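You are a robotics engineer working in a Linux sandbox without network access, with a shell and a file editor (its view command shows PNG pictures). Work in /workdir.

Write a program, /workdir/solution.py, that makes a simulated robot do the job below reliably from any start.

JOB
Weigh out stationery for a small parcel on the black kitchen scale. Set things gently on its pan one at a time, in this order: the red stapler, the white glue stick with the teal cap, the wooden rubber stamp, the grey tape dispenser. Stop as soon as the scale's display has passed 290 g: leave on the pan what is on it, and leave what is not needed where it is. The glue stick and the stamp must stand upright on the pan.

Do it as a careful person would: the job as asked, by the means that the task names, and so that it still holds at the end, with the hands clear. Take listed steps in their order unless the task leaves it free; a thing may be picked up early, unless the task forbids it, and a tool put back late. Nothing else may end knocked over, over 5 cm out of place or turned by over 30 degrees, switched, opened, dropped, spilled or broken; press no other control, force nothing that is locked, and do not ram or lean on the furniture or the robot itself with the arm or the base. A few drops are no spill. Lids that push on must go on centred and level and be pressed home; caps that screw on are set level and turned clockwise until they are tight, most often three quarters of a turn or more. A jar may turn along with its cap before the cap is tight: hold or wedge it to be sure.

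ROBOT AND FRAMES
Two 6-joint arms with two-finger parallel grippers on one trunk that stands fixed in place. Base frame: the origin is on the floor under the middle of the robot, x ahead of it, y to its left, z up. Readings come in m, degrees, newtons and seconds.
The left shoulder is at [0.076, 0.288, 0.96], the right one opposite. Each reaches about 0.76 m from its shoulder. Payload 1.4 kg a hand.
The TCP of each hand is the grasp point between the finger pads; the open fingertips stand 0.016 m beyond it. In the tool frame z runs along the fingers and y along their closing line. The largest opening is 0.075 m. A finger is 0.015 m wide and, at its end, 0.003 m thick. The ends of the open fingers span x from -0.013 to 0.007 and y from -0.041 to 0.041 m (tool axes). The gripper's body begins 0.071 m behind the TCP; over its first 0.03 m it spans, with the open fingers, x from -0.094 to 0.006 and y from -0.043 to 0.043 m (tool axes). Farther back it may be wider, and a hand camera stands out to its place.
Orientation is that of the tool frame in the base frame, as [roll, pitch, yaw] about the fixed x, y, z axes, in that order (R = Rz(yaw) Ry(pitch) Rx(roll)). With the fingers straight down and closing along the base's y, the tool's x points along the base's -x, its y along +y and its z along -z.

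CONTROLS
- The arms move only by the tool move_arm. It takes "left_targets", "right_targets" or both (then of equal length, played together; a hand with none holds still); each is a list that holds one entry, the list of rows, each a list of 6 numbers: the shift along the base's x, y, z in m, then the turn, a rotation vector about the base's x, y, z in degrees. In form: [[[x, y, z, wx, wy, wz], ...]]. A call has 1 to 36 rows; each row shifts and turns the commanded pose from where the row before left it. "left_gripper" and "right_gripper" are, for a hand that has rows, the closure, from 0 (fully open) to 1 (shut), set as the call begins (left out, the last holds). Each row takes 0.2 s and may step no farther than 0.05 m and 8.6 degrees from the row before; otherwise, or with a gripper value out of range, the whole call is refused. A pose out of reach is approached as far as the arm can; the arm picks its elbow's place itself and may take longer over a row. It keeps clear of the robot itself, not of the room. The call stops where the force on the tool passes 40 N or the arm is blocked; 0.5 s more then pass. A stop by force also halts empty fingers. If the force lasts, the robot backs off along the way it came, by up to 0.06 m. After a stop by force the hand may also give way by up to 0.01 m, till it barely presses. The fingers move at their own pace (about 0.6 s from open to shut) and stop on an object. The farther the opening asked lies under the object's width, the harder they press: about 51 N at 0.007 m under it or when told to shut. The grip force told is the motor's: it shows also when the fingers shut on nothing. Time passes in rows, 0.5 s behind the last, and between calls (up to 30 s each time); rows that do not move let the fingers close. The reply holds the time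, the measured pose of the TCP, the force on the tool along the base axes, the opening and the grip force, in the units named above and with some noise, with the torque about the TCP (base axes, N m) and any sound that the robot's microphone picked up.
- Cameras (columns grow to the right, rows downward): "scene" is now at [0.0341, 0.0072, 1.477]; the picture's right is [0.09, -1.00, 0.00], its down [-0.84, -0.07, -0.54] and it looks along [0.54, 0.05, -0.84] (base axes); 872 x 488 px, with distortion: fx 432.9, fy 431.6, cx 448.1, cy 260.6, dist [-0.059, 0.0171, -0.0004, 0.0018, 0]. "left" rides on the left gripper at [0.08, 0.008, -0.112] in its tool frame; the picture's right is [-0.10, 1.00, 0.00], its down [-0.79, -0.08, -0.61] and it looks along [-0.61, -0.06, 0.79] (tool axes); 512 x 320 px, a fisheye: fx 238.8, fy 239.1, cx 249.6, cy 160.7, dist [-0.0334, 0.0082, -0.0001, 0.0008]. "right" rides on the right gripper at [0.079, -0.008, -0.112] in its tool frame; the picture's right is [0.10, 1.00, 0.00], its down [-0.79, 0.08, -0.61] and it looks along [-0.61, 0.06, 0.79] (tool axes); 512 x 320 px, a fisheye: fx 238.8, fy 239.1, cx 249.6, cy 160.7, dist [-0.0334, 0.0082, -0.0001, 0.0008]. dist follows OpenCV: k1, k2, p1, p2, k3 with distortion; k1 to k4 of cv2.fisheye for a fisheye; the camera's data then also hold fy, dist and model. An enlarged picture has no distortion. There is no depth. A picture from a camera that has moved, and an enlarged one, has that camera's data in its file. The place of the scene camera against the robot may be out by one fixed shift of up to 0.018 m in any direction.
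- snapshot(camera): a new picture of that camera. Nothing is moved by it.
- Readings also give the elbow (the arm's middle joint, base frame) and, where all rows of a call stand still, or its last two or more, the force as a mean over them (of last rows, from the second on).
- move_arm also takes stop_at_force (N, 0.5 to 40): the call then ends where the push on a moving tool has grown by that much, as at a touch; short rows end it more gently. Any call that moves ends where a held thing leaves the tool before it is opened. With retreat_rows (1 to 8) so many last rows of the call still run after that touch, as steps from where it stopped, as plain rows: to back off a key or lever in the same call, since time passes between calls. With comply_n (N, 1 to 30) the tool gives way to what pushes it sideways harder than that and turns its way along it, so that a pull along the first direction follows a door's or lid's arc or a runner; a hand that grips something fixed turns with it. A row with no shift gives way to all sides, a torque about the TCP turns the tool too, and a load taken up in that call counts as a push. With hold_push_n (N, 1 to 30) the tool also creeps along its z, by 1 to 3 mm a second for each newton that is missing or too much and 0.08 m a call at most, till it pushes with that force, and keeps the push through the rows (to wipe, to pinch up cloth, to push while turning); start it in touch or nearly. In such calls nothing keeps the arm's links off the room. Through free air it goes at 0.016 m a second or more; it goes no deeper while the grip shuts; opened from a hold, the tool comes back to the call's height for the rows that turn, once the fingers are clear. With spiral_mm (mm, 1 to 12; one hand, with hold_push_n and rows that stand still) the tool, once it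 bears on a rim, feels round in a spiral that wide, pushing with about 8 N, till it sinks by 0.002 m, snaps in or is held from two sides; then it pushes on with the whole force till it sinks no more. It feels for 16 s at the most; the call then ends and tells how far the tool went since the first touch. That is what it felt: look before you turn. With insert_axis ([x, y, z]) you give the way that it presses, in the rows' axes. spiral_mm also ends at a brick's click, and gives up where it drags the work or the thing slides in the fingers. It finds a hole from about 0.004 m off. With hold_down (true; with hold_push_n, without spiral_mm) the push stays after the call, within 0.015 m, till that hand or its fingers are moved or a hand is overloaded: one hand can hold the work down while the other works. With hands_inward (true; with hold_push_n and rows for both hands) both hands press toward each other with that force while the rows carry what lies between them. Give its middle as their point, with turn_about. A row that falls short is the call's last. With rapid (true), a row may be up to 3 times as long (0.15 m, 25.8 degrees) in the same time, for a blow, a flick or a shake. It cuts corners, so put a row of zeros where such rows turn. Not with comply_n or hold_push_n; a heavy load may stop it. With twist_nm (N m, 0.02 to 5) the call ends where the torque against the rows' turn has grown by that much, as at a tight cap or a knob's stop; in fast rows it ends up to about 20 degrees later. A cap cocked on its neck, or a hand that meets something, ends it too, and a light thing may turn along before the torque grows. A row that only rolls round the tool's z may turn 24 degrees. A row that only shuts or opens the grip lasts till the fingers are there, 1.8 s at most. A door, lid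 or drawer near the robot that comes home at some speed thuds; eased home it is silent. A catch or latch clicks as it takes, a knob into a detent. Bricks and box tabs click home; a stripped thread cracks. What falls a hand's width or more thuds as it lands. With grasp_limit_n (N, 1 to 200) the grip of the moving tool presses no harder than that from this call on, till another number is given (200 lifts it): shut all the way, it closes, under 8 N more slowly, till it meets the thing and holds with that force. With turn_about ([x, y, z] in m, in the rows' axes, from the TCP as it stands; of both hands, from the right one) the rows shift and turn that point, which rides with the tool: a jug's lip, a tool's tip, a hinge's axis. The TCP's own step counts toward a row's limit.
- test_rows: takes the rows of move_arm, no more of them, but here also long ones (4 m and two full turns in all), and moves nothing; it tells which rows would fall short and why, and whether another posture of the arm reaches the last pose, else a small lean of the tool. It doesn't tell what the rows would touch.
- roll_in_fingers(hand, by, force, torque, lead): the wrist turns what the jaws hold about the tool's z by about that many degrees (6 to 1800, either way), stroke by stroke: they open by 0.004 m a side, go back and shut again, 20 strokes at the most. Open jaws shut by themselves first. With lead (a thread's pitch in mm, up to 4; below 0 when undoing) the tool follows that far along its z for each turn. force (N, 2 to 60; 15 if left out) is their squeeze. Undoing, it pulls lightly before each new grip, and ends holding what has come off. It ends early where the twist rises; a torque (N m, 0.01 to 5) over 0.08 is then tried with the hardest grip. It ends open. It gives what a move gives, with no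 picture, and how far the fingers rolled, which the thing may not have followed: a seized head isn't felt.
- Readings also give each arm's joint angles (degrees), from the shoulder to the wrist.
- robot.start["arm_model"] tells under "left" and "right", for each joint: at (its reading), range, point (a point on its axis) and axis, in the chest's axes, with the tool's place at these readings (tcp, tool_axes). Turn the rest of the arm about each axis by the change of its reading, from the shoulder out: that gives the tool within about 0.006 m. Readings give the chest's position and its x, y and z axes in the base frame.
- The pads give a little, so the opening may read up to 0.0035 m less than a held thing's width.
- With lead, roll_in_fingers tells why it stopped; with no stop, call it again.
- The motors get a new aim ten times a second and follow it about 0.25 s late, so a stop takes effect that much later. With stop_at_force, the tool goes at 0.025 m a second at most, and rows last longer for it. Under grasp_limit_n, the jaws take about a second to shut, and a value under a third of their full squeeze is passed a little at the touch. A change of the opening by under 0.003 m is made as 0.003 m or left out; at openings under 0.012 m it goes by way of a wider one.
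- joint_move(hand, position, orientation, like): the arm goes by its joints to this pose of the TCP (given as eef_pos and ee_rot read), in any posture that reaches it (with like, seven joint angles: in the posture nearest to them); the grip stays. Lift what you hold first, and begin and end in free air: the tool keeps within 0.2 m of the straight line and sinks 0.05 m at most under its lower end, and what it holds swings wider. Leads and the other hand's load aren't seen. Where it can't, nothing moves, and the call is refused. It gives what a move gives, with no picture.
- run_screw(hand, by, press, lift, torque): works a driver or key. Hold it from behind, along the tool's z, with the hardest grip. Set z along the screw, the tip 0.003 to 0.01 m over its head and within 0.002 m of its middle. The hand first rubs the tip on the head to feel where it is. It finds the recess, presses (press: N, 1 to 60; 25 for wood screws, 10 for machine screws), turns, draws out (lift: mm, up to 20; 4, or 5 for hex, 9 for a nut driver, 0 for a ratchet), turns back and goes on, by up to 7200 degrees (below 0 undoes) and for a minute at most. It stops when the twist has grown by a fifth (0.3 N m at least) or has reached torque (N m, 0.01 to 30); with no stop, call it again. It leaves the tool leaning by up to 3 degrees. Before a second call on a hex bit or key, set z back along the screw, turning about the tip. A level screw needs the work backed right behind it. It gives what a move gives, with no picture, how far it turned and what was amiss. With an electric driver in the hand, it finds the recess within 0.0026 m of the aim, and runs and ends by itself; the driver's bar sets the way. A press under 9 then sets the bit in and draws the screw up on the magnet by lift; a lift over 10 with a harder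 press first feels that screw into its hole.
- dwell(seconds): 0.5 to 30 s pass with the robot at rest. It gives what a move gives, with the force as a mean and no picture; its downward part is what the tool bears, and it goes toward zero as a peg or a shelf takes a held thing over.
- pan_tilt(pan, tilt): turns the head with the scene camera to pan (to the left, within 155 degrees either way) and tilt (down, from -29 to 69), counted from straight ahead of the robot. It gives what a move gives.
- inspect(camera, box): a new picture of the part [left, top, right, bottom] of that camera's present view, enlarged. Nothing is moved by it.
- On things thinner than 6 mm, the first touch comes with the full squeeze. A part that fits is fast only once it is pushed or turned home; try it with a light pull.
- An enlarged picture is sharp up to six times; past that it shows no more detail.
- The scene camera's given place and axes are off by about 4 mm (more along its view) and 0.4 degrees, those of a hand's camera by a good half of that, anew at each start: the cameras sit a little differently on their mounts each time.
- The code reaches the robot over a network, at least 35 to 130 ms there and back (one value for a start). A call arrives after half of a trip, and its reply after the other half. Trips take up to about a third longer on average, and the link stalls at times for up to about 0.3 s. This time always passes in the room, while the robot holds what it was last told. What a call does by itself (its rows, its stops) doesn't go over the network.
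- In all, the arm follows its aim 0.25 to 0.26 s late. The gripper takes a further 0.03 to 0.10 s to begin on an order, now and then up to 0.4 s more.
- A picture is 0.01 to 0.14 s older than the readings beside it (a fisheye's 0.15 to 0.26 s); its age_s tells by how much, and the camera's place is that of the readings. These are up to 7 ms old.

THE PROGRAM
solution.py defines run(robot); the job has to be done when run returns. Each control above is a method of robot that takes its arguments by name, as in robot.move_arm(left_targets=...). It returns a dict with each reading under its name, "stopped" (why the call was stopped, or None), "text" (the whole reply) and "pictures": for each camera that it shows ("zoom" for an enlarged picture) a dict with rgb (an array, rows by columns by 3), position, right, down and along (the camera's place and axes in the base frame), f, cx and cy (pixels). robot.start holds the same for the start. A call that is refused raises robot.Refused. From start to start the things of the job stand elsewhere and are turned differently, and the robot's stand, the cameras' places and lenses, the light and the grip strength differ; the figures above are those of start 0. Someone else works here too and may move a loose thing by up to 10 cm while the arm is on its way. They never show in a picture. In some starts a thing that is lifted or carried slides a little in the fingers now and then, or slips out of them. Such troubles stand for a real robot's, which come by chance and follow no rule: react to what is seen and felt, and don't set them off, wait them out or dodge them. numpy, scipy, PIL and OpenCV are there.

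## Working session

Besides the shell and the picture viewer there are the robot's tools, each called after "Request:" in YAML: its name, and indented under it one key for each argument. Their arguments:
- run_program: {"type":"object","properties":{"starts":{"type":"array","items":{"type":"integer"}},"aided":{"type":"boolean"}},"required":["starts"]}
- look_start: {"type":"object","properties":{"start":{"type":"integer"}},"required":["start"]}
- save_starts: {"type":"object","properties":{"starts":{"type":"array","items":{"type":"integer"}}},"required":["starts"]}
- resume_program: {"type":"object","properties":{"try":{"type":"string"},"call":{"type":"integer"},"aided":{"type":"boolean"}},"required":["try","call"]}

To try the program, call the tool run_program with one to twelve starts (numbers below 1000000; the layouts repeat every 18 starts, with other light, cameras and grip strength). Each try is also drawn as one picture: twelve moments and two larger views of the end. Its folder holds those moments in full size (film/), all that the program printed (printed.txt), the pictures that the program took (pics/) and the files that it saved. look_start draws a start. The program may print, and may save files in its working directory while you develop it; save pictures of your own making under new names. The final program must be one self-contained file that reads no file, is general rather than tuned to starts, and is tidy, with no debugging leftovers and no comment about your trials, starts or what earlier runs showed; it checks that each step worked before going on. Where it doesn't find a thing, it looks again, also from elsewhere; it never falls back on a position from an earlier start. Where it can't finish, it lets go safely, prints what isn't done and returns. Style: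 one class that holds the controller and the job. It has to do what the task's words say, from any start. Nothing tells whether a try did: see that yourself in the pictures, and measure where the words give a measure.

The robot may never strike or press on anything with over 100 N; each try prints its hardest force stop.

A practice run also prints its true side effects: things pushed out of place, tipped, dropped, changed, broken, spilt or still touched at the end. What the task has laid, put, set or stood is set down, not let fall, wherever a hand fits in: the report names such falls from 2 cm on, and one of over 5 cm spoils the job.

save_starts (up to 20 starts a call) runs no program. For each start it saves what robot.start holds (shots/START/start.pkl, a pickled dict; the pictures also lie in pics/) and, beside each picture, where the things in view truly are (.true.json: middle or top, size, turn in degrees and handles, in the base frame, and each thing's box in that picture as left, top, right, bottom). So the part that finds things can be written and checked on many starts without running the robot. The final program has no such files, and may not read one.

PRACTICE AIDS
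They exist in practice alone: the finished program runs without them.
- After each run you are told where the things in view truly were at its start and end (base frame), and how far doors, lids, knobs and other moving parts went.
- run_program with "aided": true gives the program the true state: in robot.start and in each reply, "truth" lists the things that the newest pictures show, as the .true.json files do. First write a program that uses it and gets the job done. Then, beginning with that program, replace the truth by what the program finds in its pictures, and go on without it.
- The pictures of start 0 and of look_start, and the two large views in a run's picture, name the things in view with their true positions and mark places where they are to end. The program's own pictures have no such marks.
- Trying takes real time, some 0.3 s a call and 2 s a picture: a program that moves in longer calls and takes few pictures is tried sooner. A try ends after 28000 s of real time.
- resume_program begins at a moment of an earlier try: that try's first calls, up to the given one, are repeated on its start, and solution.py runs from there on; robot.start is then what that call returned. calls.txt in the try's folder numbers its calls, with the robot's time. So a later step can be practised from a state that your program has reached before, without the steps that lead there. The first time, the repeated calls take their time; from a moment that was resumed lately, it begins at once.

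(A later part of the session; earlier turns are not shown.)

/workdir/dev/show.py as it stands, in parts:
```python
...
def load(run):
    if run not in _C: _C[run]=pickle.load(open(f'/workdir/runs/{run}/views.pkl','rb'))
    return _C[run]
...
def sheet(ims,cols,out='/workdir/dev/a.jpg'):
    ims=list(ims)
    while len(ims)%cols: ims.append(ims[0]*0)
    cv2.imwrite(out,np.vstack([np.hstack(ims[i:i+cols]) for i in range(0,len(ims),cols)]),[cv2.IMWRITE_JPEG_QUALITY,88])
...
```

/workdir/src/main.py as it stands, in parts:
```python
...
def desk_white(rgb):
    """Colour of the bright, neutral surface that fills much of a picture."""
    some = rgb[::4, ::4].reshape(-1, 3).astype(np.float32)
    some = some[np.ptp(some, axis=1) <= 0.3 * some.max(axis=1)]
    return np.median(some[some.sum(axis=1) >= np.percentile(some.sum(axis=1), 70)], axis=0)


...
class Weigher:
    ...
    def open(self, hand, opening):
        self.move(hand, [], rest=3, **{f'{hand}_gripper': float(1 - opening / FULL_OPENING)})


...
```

```bash
cd /workdir && ls runs/014_start2163 runs/014_start2163/film; grep -v "fit #" runs/014_start2163/log.txt | grep -v "sight\|display" | sed -n 20,110p | cut -c1-190
```

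```text
runs/014_start2163:
calls.txt
film
film.png
log.txt
pics
printed.txt
solution.py
views.pkl

runs/014_start2163/film:
00_0s.png
01_20s.png
02_46s.png
03_65s.png
04_92s.png
05_114s.png
06_145s.png
07_183s.png
08_228s.png
09_254s.png
10_289s.png
11_346s.png
  24.8    move left 1 [483.  57. 973.] miss [-1.0 1.0 -1.5 | 0.2 0.0 0.1] w 75.0 f 0 F [-8.8, 4.4, -3.5]
  28.1    move left 1 [ 360.  -49. 1006.] miss [0.4 -0.7 0.7 | 0.1 -0.0 -0.4] w 75.0 f 0 F [-3.3, 6.0, -2.7]
  32.0    move left 1 [198. 390. 998.] miss [-1.8 0.4 -1.6 | 0.1 0.2 0.2] w 75.0 f 0 F [-0.7, -1.0, -1.6]
  32.0 SURVEY
  32.0    recognise #28 tape dispenser at [ 460. -400.  774.] m0.37 v1.00 s69 (0.466 -0.378 0.747 yaw -170 lean 0.0)
  32.0   find tape dispenser LOST
  36.1    move right 1 [ 421. -100.  940.] miss [4.5 0.5 -2.7 | 0.2 0.1 -0.3] w 75.0 f 0 F [-2.3, -1.8, 0.5]
  38.6    move right 1 [ 430. -278.  941.] miss [-0.7 -1.8 0.6 | -0.7 0.3 -0.0] w 75.0 f 0 F [-3.4, 2.0, -0.8]
  42.5    move right 1 [291.  11. 939.] miss [-0.4 0.8 -1.0 | -0.2 -0.2 0.5] w 75.0 f 0 F [-0.7, -4.7, -1.1]
  46.4    move right 1 [ 479. -116.  959.] miss [0.4 1.3 2.1 | 0.1 -0.3 -0.6] w 75.0 f 0 F [-7.4, -2.3, -2.7]
  48.7    move right 1 [ 335. -212.  940.] miss [1.4 -0.7 0.2 | -0.3 -0.1 0.2] w 75.0 f 0 F [2.6, -0.2, 1.2]
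  50.6    move right 1 [ 282. -107.  936.] miss [-1.4 -0.9 -4.4 | 0.2 0.0 0.3] w 75.0 f 0 F [-1.0, -1.9, -1.0]
  53.6    move right 1 [ 201. -388. 1002.] miss [0.9 2.4 2.0 | 0.2 -0.1 -0.3] w 75.0 f 0 F [-0.3, 2.5, -3.4]
  53.6 SURVEY
  53.6    recognise #43 tape dispenser at [ 460. -400.  774.] m0.37 v1.00 s67 (0.466 -0.378 0.747 yaw -170 lean 0.1)
  53.6   find tape dispenser LOST
  53.6 MOUNTS [array([-3.9,  1.7,  2.9]), array([ 2.7, -0.5, -3.1])] [array([ 0.1,  0.3, -0.4,  3.1, -0.2,  3.2]), array([-0.7, -0.3,  0.1,  1.3,  1. , -2.5])]
  53.6 TAKE stapler
  53.6 MAKE_SURE_OF stapler
  53.6 PLAN stapler right (0.540 -0.233 0.747 yaw -136 lean 0.1) heading 44 tilt 25 0.1s
  58.0    move right 1 [ 540. -234.  925.] miss [0.3 -1.4 1.5 | -0.3 -0.3 -0.4] w 75.0 f 0 F [-7.1, -1.4, -1.6]
  58.0 CLOSE_IN right stapler
  58.0    recognise #47 tape dispenser at [ 460. -400.  774.] m0.39 v1.00 s71 (0.466 -0.378 0.747 yaw -170 lean 0.1)
  58.0   find tape dispenser LOST
  59.7    move right 0 [ 540. -234.  925.] miss [0.3 -1.4 1.6 | -0.3 -0.3 -0.4] w 75.0 f 0 F [-6.6, -0.1, -1.3]
  59.7   spot (0.541 -0.233 0.746 yaw -136 lean 0.6) vs truth [-2.9 -1.9] yaw 0 tilt 0
  61.6    move right 1 [ 541. -234.  839.] miss [0.2 -0.7 1.6 | -0.2 -0.1 -0.1] w 75.0 f 0 F [1.3, 0.2, 1.3]
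  61.6   spot (0.542 -0.234 0.747 yaw -136 lean 0.6) vs truth [-2.5 -2.6] yaw -0 tilt 0
  63.1    move right 1 [ 540. -234.  788.] miss [-1.2 0.0 -0.8 | 0.1 0.2 0.1] w 75.0 f 0 F [0.4, -0.5, 2.4]
  63.1   spot (0.541 -0.235 0.747 yaw -136 lean 0.8) vs truth [-2.8 -4.2] yaw -0 tilt 0
  65.5    move right 0 [ 541. -233.  788.] miss [-0.7 0.3 -0.8 | 0.2 0.0 0.3] w 35.0 f 58 F [1.9, 0.9, 1.8]
  65.5 DELIVER
  66.6    move right 1 [ 534. -234.  792.] miss [-7.0 -0.9 -14.0 | -0.0 1.8 0.2] w 35.0 f 58 F [3.3, 0.0, -5.2]
  67.8    move right 1 [ 538. -234.  804.] miss [-3.0 -0.3 -2.4 | -0.3 0.8 0.2] w 35.0 f 58 F [2.7, -0.4, -3.5]
  68.8    move right 1 [ 540. -234.  804.] miss [-1.0 -0.5 -2.0 | -0.0 0.3 -0.2] w 35.0 f 58 F [5.0, 0.9, -3.1]
  69.8    move right 1 [ 541. -233.  806.] miss [0.1 0.4 -0.4 | -0.1 0.1 -0.0] w 35.0 f 58 F [4.3, 0.5, -3.8]
  69.8    recognise #60 tape dispenser at [ 460. -400.  774.] m0.60 v0.52 s58 (0.466 -0.378 0.747 yaw -170 lean 0.1)
  69.8   find tape dispenser LOST
  69.8   carry (0.541 -0.233 0.764 yaw -136 lean 0.7) vs truth [-2.3 -1.5] yaw 0 tilt 1 -> scale (0.018 -0.040 0.018 yaw 180 lean 0.0) 13 top 38
  69.8 STAGED ['drop', 'stapler', 0.004]
  74.3    move right 14 [ 530. -152.  831.] miss [1.4 -1.5 4.3 | -1.2 -0.0 0.2] w 35.0 f 58 F [-3.7, -1.3, -2.2]
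  75.7    move right 0 [ 531. -152.  831.] miss [1.9 -1.6 4.4 | -1.3 -0.2 0.2] w 75.0 f 0 F [-1.5, -0.1, -1.5]
  75.7 !! deliver staged slip
  77.2    move right 1 [ 536. -150.  928.] miss [5.5 2.8 4.4 | 0.3 -1.3 0.0] w 75.0 f 0 F [-3.2, -2.6, -3.8]
  80.7    move right 1 [ 201. -391. 1005.] miss [1.2 -1.1 5.2 | 0.1 -1.0 0.0] w 75.0 f 0 F [1.7, -1.2, 1.7]
  80.7 SURVEY
  80.7    recognise #67 stapler at [ 575. -230.  772.] m0.68 v1.00 s103 (0.543 -0.183 0.766 yaw -170 lean 83.0)
  80.7   find stapler vs truth [ -2.8 -12.7] yaw -1 tilt 91
  80.7    recognise #68 tape dispenser at [ 460. -400.  774.] m0.37 v1.00 s67 (0.466 -0.377 0.748 yaw -170 lean 0.1)
  80.7   find tape dispenser LOST
  80.7 MAKE_SURE_OF scale
  80.7 MAKE_SURE_OF stapler
  80.7 TAKE stapler
  80.7 MAKE_SURE_OF stapler
  80.7 PLAN stapler right (0.543 -0.183 0.766 yaw -170 lean 83.0) heading 10 tilt 20 0.1s
  85.7    move right 1 [ 545. -212.  921.] miss [-1.2 1.4 -2.3 | 0.0 0.6 -0.2] w 75.0 f 0 F [-7.8, -1.7, -0.8]
  85.7 CLOSE_IN right stapler
  85.7    recognise #74 tape dispenser at [ 460. -400.  774.] m0.39 v1.00 s71 (0.466 -0.377 0.748 yaw -170 lean 0.1)
  85.7   find tape dispenser LOST
  87.5    move right 0 [ 545. -212.  921.] miss [-1.2 1.2 -2.2 | 0.1 0.5 -0.2] w 75.0 f 0 F [-5.5, -0.3, -0.9]
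  87.5   spot (0.544 -0.185 0.765 yaw -170 lean 83.7) vs truth [ -1.7 -14.4] yaw -1 tilt 91
  89.4    move right 1 [ 547. -213.  826.] miss [-0.2 1.6 3.3 | -0.4 0.2 -0.1] w 75.0 f 0 F [-0.6, -0.3, 2.5]
  90.4    move right 1 [ 546. -214.  822.] miss [-1.1 0.5 -0.7 | -0.1 0.2 -0.1] w 75.0 f 0 F [0.7, 0.8, 0.7]
  90.4   spot (0.546 -0.186 0.763 yaw -171 lean 84.6) vs truth [  0.1 -16.2] yaw -2 tilt 91
  91.9    move right 1 [ 551. -218.  770.] miss [1.5 -0.9 -0.4 | 0.1 -0.3 0.2] w 75.0 f 0 F [-1.0, 0.8, 1.7]
  91.9   spot (0.548 -0.186 0.760 yaw -171 lean 85.5) vs truth [  1.7 -15.7] yaw -2 tilt 91
  93.0    move right 1 [ 552. -217.  768.] miss [1.0 -0.7 1.5 | -0.2 -0.5 0.1] w 75.0 f 0 F [-0.2, -0.1, 0.5]
  93.0   spot (0.548 -0.186 0.760 yaw -171 lean 85.5) vs truth [  2.2 -15.5] yaw -2 tilt 91
  95.1    move right 0 [ 552. -216.  768.] miss [1.0 -0.2 1.4 | 0.4 -0.7 -0.1] w 47.3 f 58 F [2.5, 0.9, 0.8]
  95.1 DELIVER
  96.3    move right 1 [ 544. -218.  771.] miss [-8.2 -1.5 -15.1 | -0.4 2.3 0.0] w 47.3 f 58 F [-0.5, -0.1, -4.2]
  97.5    move right 1 [ 549. -217.  781.] miss [-3.1 -0.9 -5.6 | -0.2 1.0 -0.0] w 47.3 f 58 F [0.1, -0.3, -3.7]
  98.5    move right 1 [ 551. -216.  786.] miss [-0.7 0.6 -0.0 | -0.1 0.2 0.1] w 47.3 f 57 F [5.8, 1.1, -3.6]
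  98.5    recognise #89 tape dispenser at [ 455. -400.  774.] m0.20 v1.00 s36 (0.465 -0.374 0.747 yaw -166 lean 0.1)
  98.5   find tape dispenser LOST
  98.5   carry (0.544 -0.183 0.775 yaw -168 lean 83.9) vs truth [ 1.4 -5. ] yaw 7 tilt 92 -> scale (0.018 -0.010 0.039 yaw 180 lean 83.9) 12 top 38
 102.7    move right 12 [ 520. -108.  821.] miss [-0.3 -1.2 4.2 | -0.9 -0.5 0.1] w 47.3 f 57 F [-2.9, -1.2, -2.7]
 102.7   find tape dispenser LOST
 102.7   carry (0.522 -0.075 0.810 yaw 180 lean 82.9) vs truth [ 1.  -4.3] yaw 7 tilt 91 -> scale (0.018 -0.010 0.039 yaw 180 lean 83.9) 3 top 38
 102.7 LOWER right
 105.1    move right 1 [ 519. -107.  800.] miss [-1.6 -0.7 -2.1 | -0.1 0.5 -0.1] w 47.3 f 58 F [-0.3, -0.4, -0.4]
 106.2    move right 1 [ 521. -107.  800.] miss [0.3 -0.8 -1.8 | 0.0 -0.0 -0.2] w 47.3 f 57 F [0.3, -0.4, -3.1]
 107.2    move right 1 [ 520. -106.  799.] miss [-0.5 0.5 1.2 | -0.1 0.1 0.1] w 47.3 f 57 F [-3.6, -1.9, -1.6]
 108.2    move right 1 [ 521. -107.  799.] miss [0.2 -0.7 1.6 | 0.1 0.1 0.0] w 47.3 f 57 F [-3.6, -2.4, -1.3]
 109.2    move right 1 [ 523. -105.  797.] miss [2.1 1.5 0.3 | 0.2 -0.6 -0.1] w 47.3 f 58 F [4.5, 2.1, -1.4]
 110.1    move right 1 [ 519. -107.  794.] miss [-1.3 -0.4 -0.5 | 0.1 0.2 0.0] w 47.3 f 57 F [5.0, 2.0, -2.7]
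 111.1    move right 1 [ 522. -107.  793.] miss [1.3 -0.4 0.9 | 0.0 -0.0 -0.1] w 47.3 f 57 F [1.5, 1.2, -1.8]
 112.0    move right 1 [ 521. -106.  791.] miss [0.0 0.4 -0.4 | -0.1 -0.0 0.2] w 47.3 f 58 F [1.9, 0.5, 0.3]
 113.0    move right 1 [ 520. -108.  789.] miss [-0.8 -1.1 -0.2 | -0.0 0.1 -0.0] w 47.3 f 57 F [0.8, 0.5, -1.3]
 113.9    move right 1 [ 523. -106.  789.] miss [2.0 0.9 2.0 | 0.4 -0.5 -0.1] w 47.3 f 57 F [0.3, 0.1, -1.3]
 114.9    move right 1 [ 521. -106.  787.] miss [0.2 0.9 0.6 | -0.1 -0.0 0.1] w 47.3 f 58 F [0.1, 0.1, -0.4]
```

```bash
cd /workdir && grep -c "find tape dispenser LOST" runs/01[0-4]*/log.txt | grep -v ":0"; ls runs | wc -l; python3 dev/show.py 014_start2163:tape:28,43,60,89
```

```text
runs/010_start0/log.txt:4
runs/010_start13/log.txt:3
runs/010_start16/log.txt:1
runs/010_start3/log.txt:3
runs/010_start8/log.txt:4
runs/011_start205/log.txt:1
runs/011_start609/log.txt:4
runs/012_start20004/log.txt:2
runs/012_start31415/log.txt:8
runs/012_start47112/log.txt:3
runs/012_start69990/log.txt:2
runs/012_start789124/log.txt:3
runs/013_start1002/log.txt:2
runs/013_start1004/log.txt:1
runs/013_start1008/log.txt:3
runs/013_start1011/log.txt:18
runs/014_start2163/log.txt:34
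runs/014_start2182/log.txt:1
runs/014_start2203/log.txt:1
58
```

View /workdir/dev/a.jpg

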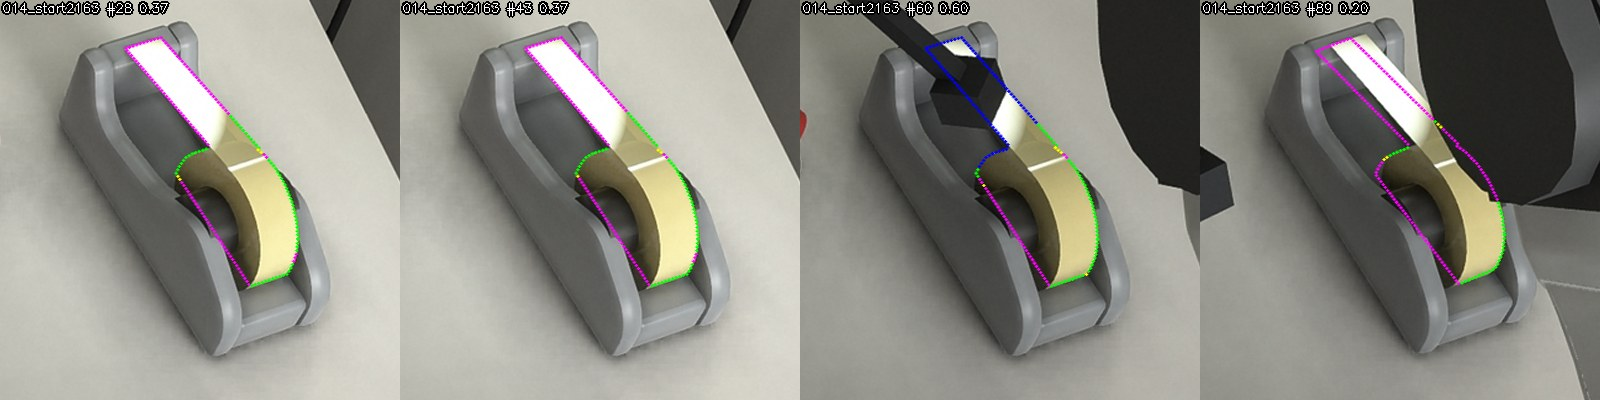

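```bash
cd /workdir && cat > dev/glare.py <<'EOF'
import sys,glob,os
sys.argv=sys.argv[:1]
exec(open('dev/show.py').read().split("if __name__")[0])
ims=[]
for f in sorted(glob.glob('runs/01[0-4]*/views.pkl')):
    V,R=pickle.load(open(f,'rb'))
    v=V[min(V)]; rgb=cv2.imdecode(v['rgb'],1)
    g=rgb.min(2)>235
    n,lab,st,_=cv2.connectedComponentsWithStats(np.uint8(g))
    first=[r for r in R if r['what']=='tape dispenser' and 'spot' in r and r['id']<min(V)+12]
    print(f[5:-10],rgb.shape,desk_white(rgb),sorted(st[1:,4])[::-1][:4],['%.2f'%r['match'] for r in first])
    if st[1:,4].max(initial=0)>150:
        im=rgb[:,:,::-1].copy(); im[g]=(255,0,255); ims.append(cv2.resize(im,(530,280)))
sheet(ims[:12],3)
EOF
python3 dev/glare.py
```

```text
010_start0 (487, 872, 3) [222. 222. 219.] [np.int32(14162), np.int32(7799), np.int32(1428), np.int32(771)] ['0.58']
010_start1 (487, 872, 3) [228. 225. 205.] [np.int32(6370), np.int32(1641), np.int32(334), np.int32(72)] ['0.58']
010_start13 (487, 872, 3) [210. 214. 207.] [np.int32(4490), np.int32(1422), np.int32(341), np.int32(300)] ['0.77']
010_start16 (487, 872, 3) [239. 234. 232.] [np.int32(25084), np.int32(7804), np.int32(2686), np.int32(1202)] ['0.74']
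010_start3 (487, 872, 3) [198. 187. 173.] [np.int32(262), np.int32(67), np.int32(24), np.int32(21)] ['0.54']
010_start8 (487, 872, 3) [194. 192. 191.] [np.int32(107), np.int32(58), np.int32(39), np.int32(30)] ['0.75']
011_start104 (487, 872, 3) [251. 238. 215.] [np.int32(7636), np.int32(5117), np.int32(2761), np.int32(970)] ['0.65']
011_start205 (487, 872, 3) [194. 184. 171.] [np.int32(32), np.int32(11), np.int32(3), np.int32(3)] ['0.78']
011_start306 (487, 872, 3) [189. 185. 176.] [np.int32(245), np.int32(224), np.int32(29), np.int32(17)] ['0.74']
011_start407 (487, 872, 3) [182. 183. 177.] [np.int32(31), np.int32(6), np.int32(5), np.int32(5)] ['0.69']
011_start508 (487, 872, 3) [191. 192. 187.] [np.int32(1147), np.int32(717), np.int32(165), np.int32(21)] ['0.71']
011_start609 (487, 872, 3) [255. 255. 255.] [np.int32(179921), np.int32(6756), np.int32(4065), np.int32(3038)] ['0.53', '0.00']
011_start710 (487, 872, 3) [157.  156.5 149. ] [np.int32(1), np.int32(1)] ['0.75']
011_start811 (487, 872, 3) [215. 203. 189.] [np.int32(5092), np.int32(1042), np.int32(60), np.int32(53)] ['0.63']
012_start123457 (487, 872, 3) [179. 172. 164.] [np.int32(2), np.int32(2), np.int32(2), np.int32(1)] ['0.77']
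012_start20004 (487, 872, 3) [185. 176. 168.] [np.int32(83), np.int32(38), np.int32(19), np.int32(12)] ['0.58']
012_start234568 (487, 872, 3) [220. 201. 182.] [] ['0.75']
012_start31415 (487, 872, 3) [214. 193. 170.] [np.int32(40), np.int32(7), np.int32(1), np.int32(1)] ['0.62']
012_start345679 (487, 872, 3) [175. 173. 167.] [np.int32(4), np.int32(4), np.int32(1), np.int32(1)] ['0.74']
012_start456791 (487, 872, 3) [193. 186. 177.] [np.int32(481), np.int32(434), np.int32(392), np.int32(66)] ['0.65']
012_start47112 (487, 872, 3) [175. 171. 166.] [np.int32(2295), np.int32(470), np.int32(28), np.int32(12)] ['0.66']
012_start567892 (487, 872, 3) [210. 223. 228.] [np.int32(8983), np.int32(6586), np.int32(2792), np.int32(636)] ['0.51']
012_start58321 (487, 872, 3) [213. 214. 205.] [np.int32(7740), np.int32(5393), np.int32(665), np.int32(118)] ['0.60']
012_start678913 (487, 872, 3) [175. 168. 153.] [] ['0.72']
012_start69990 (487, 872, 3) [222. 208. 193.] [np.int32(2271), np.int32(401), np.int32(119), np.int32(91)] ['0.59']
012_start789124 (487, 872, 3) [182. 184. 180.] [np.int32(61), np.int32(44), np.int32(39), np.int32(23)] ['0.64', '0.00']
013_start1001 (487, 872, 3) [175. 180. 182.] [np.int32(3), np.int32(1), np.int32(1), np.int32(1)] ['0.66']
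013_start1002 (487, 872, 3) [204. 183. 164.] [np.int32(10), np.int32(10), np.int32(6), np.int32(5)] ['0.79']
013_start1003 (487, 872, 3) [220. 218. 215.] [np.int32(4902), np.int32(2302), np.int32(648), np.int32(456)] ['0.76']
013_start1004 (487, 872, 3) [206. 206. 208.] [np.int32(4105), np.int32(1280), np.int32(765), np.int32(705)] ['0.75']
013_start1005 (487, 872, 3) [192. 191. 188.] [np.int32(5025), np.int32(3778), np.int32(687), np.int32(614)] ['0.69']
013_start1006 (487, 872, 3) [216. 211. 199.] [np.int32(4789), np.int32(803), np.int32(219), np.int32(26)] ['0.75']
013_start1007 (487, 872, 3) [219. 189. 165.] [] ['0.68']
013_start1008 (487, 872, 3) [185. 186. 179.] [np.int32(3903), np.int32(570), np.int32(124), np.int32(64)] ['0.67']
013_start1009 (487, 872, 3) [217. 209. 204.] [np.int32(7200), np.int32(1630), np.int32(399), np.int32(72)] ['0.61']
013_start1010 (487, 872, 3) [192. 191. 182.] [np.int32(708), np.int32(639), np.int32(393), np.int32(10)] ['0.68']
013_start1011 (487, 872, 3) [163. 153. 145.] [np.int32(32), np.int32(11), np.int32(10), np.int32(6)] ['0.45']
013_start1013 (487, 872, 3) [217. 219. 213.] [np.int32(6377), np.int32(4374), np.int32(600), np.int32(439)] ['0.62']
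014_start2163 (487, 872, 3) [179. 179. 171.] [np.int32(1607), np.int32(262), np.int32(31), np.int32(16)] ['0.37']
014_start2182 (487, 872, 3) [209. 205. 203.] [np.int32(3272), np.int32(3241), np.int32(665), np.int32(308)] ['0.61']
014_start2203 (487, 872, 3) [201. 196. 185.] [np.int32(522), np.int32(450), np.int32(431), np.int32(139)] ['0.74']
014_start2216 (487, 872, 3) [192. 191. 186.] [np.int32(895), np.int32(338), np.int32(22), np.int32(13)] ['0.70']
```

View /workdir/dev/a.jpg

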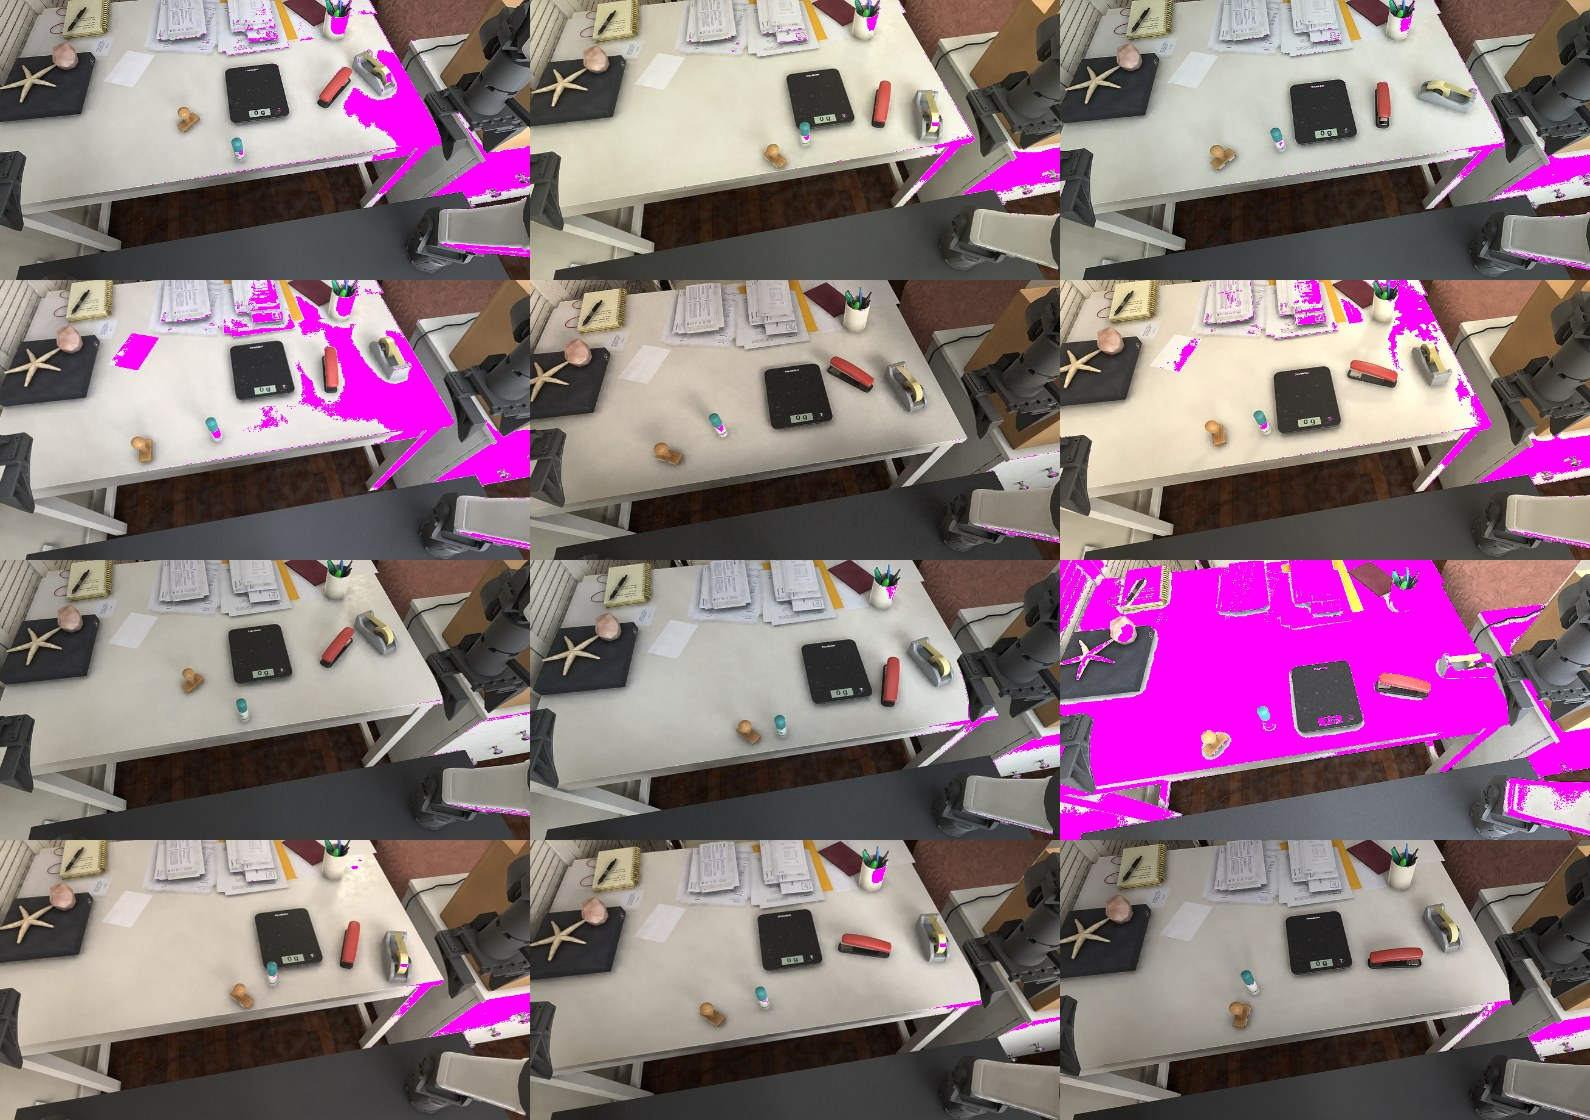

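```bash
cd /workdir && grep "stapler" runs/014_start2163/log.txt | grep "#" | sed -n 8,24p | cut -c1-150;  grep "stapler" runs/014_start2182/log.txt | grep "#" | sed -n 8,24p | cut -c1-150; grep -n "stapler" runs/014_start2182/printed.txt
```

```text
  80.7    recognise #67 stapler at [ 575. -230.  772.] m0.68 v1.00 s103 (0.543 -0.183 0.766 yaw -170 lean 83.0)
  87.5     fit #76 right stapler m0.56 v1.00 s78 [1.3 -1.6 -1.2 | 0.7 -0.0 -0.4]
  90.4     fit #79 right stapler m0.64 v1.00 s97 [1.9 -1.7 -2.0 | 1.0 -0.8 -0.2]
  91.9     fit #81 right stapler m0.66 v1.00 s100 [1.8 0.6 -2.8 | 1.2 -1.5 -0.2]
  93.0     fit #83 right stapler m0.66 v1.00 s99 [0.7 0.2 -0.4 | 0.2 -0.7 -0.5]
  98.5     fit #90 right stapler m0.36 v0.81 s44 [1.8 0.9 -1.7 | -0.1 -1.9 -0.7]
  98.5     fit #90 right stapler m0.51 v0.77 s60 [1.8 2.0 -15.2 | 2.1 20.3 -1.8]
  98.5     fit #90 right stapler m0.53 v0.77 s62 [1.7 2.2 -14.6 | 1.8 6.3 -2.2]
  98.5     fit #90 right stapler m0.54 v0.78 s64 [1.2 2.3 -11.9 | 1.2 -3.5 -2.6]
  98.5     fit #90 right stapler m0.64 v0.84 s81 [1.3 3.2 1.0 | 0.5 -2.1 -4.1]
  98.5     fit #90 right stapler m0.62 v0.85 s80 [1.5 3.2 0.7 | -0.2 -13.5 -4.0]
  98.5     fit #90 right stapler m0.61 v0.84 s78 [1.8 3.0 -0.4 | -1.4 -25.5 -3.4]
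  98.5     fit #90 right stapler m0.20 v0.77 s15 [-2.4 -1.2 2.4 | -1.1 0.8 -1.0]
 102.7     fit #93 right stapler m0.56 v0.84 s72 [-0.1 -0.1 -0.6 | 0.1 -0.7 0.1]
 102.7     fit #93 right stapler m0.51 v0.79 s61 [0.5 -0.3 -11.9 | 1.9 22.4 1.0]
 102.7     fit #93 right stapler m0.51 v0.79 s61 [0.2 -0.3 -11.0 | 1.7 9.4 0.8]
 102.7     fit #93 right stapler m0.54 v0.81 s65 [-0.4 -0.2 -7.9 | 1.4 0.5 0.3]
  79.7    recognise #62 stapler at [ 505. -360.  771.] m0.61 v1.00 s92 (0.484 -0.306 0.765 yaw 170 lean 89.7)
  79.7    recognise #63 stapler at [ 215. -230.  771.] m0.06 v1.00 s9 (0.207 -0.170 0.747 yaw -88 lean 0.0)
  79.7    recognise #64 stapler at [ 670. -600.  771.] m0.25 v1.00 s38 (0.698 -0.644 0.766 yaw 171 lean 90.0)
  87.1     fit #71 right stapler m0.65 v1.00 s92 [-1.6 -0.4 0.6 | -2.3 1.1 -0.8]
  90.2     fit #74 right stapler m0.66 v1.00 s100 [1.0 1.2 -2.1 | -1.0 0.7 -0.1]
  91.9     fit #76 right stapler m0.57 v1.00 s86 [0.6 -0.2 0.1 | -0.2 0.3 -0.6]
  97.4     fit #82 right stapler m0.38 v0.81 s47 [1.5 -0.9 -0.6 | -0.3 -0.0 -1.3]
  97.4     fit #82 right stapler m0.41 v0.81 s50 [5.2 1.2 -20.7 | 0.2 20.1 -3.1]
  97.4     fit #82 right stapler m0.42 v0.83 s53 [2.8 1.3 -15.4 | -0.5 14.7 -3.7]
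  97.4     fit #82 right stapler m0.43 v0.85 s55 [2.5 1.3 -12.8 | -1.8 6.4 -3.6]
  97.4     fit #82 right stapler m0.56 v0.89 s75 [3.4 2.3 -8.9 | -4.4 3.8 -3.8]
  97.4     fit #82 right stapler m0.56 v0.89 s75 [3.5 2.3 -8.8 | -4.8 -7.9 -3.4]
  97.4     fit #82 right stapler m0.55 v0.89 s74 [3.5 2.3 -8.8 | -5.1 -20.4 -2.8]
  97.4     fit #82 right stapler m0.21 v0.87 s23 [2.5 1.1 4.7 | -2.2 12.8 1.6]
 101.7     fit #85 right stapler m0.63 v0.89 s85 [0.3 0.4 -1.1 | -0.4 0.5 -0.2]
 108.5     fit #97 right stapler m0.61 v0.89 s82 [0.2 0.2 -0.5 | -0.3 0.6 0.0]
 115.6    recognise #102 stapler at [ 535. -255.  771.] m0.61 v1.00 s93 (0.549 -0.206 0.784 yaw 177 lean 90.6)
1:staged [['drop', 'stapler', 0.012], ['drop', 'glue stick', 0.004], ['drop', 'rubber stamp', 0.004]]
```

```bash
cd /workdir && python3 dev/show.py 014_start2163:stapler:67,76,81,90 014_start2182:stapler:62,71,76,85
```

```text
(no output)
```

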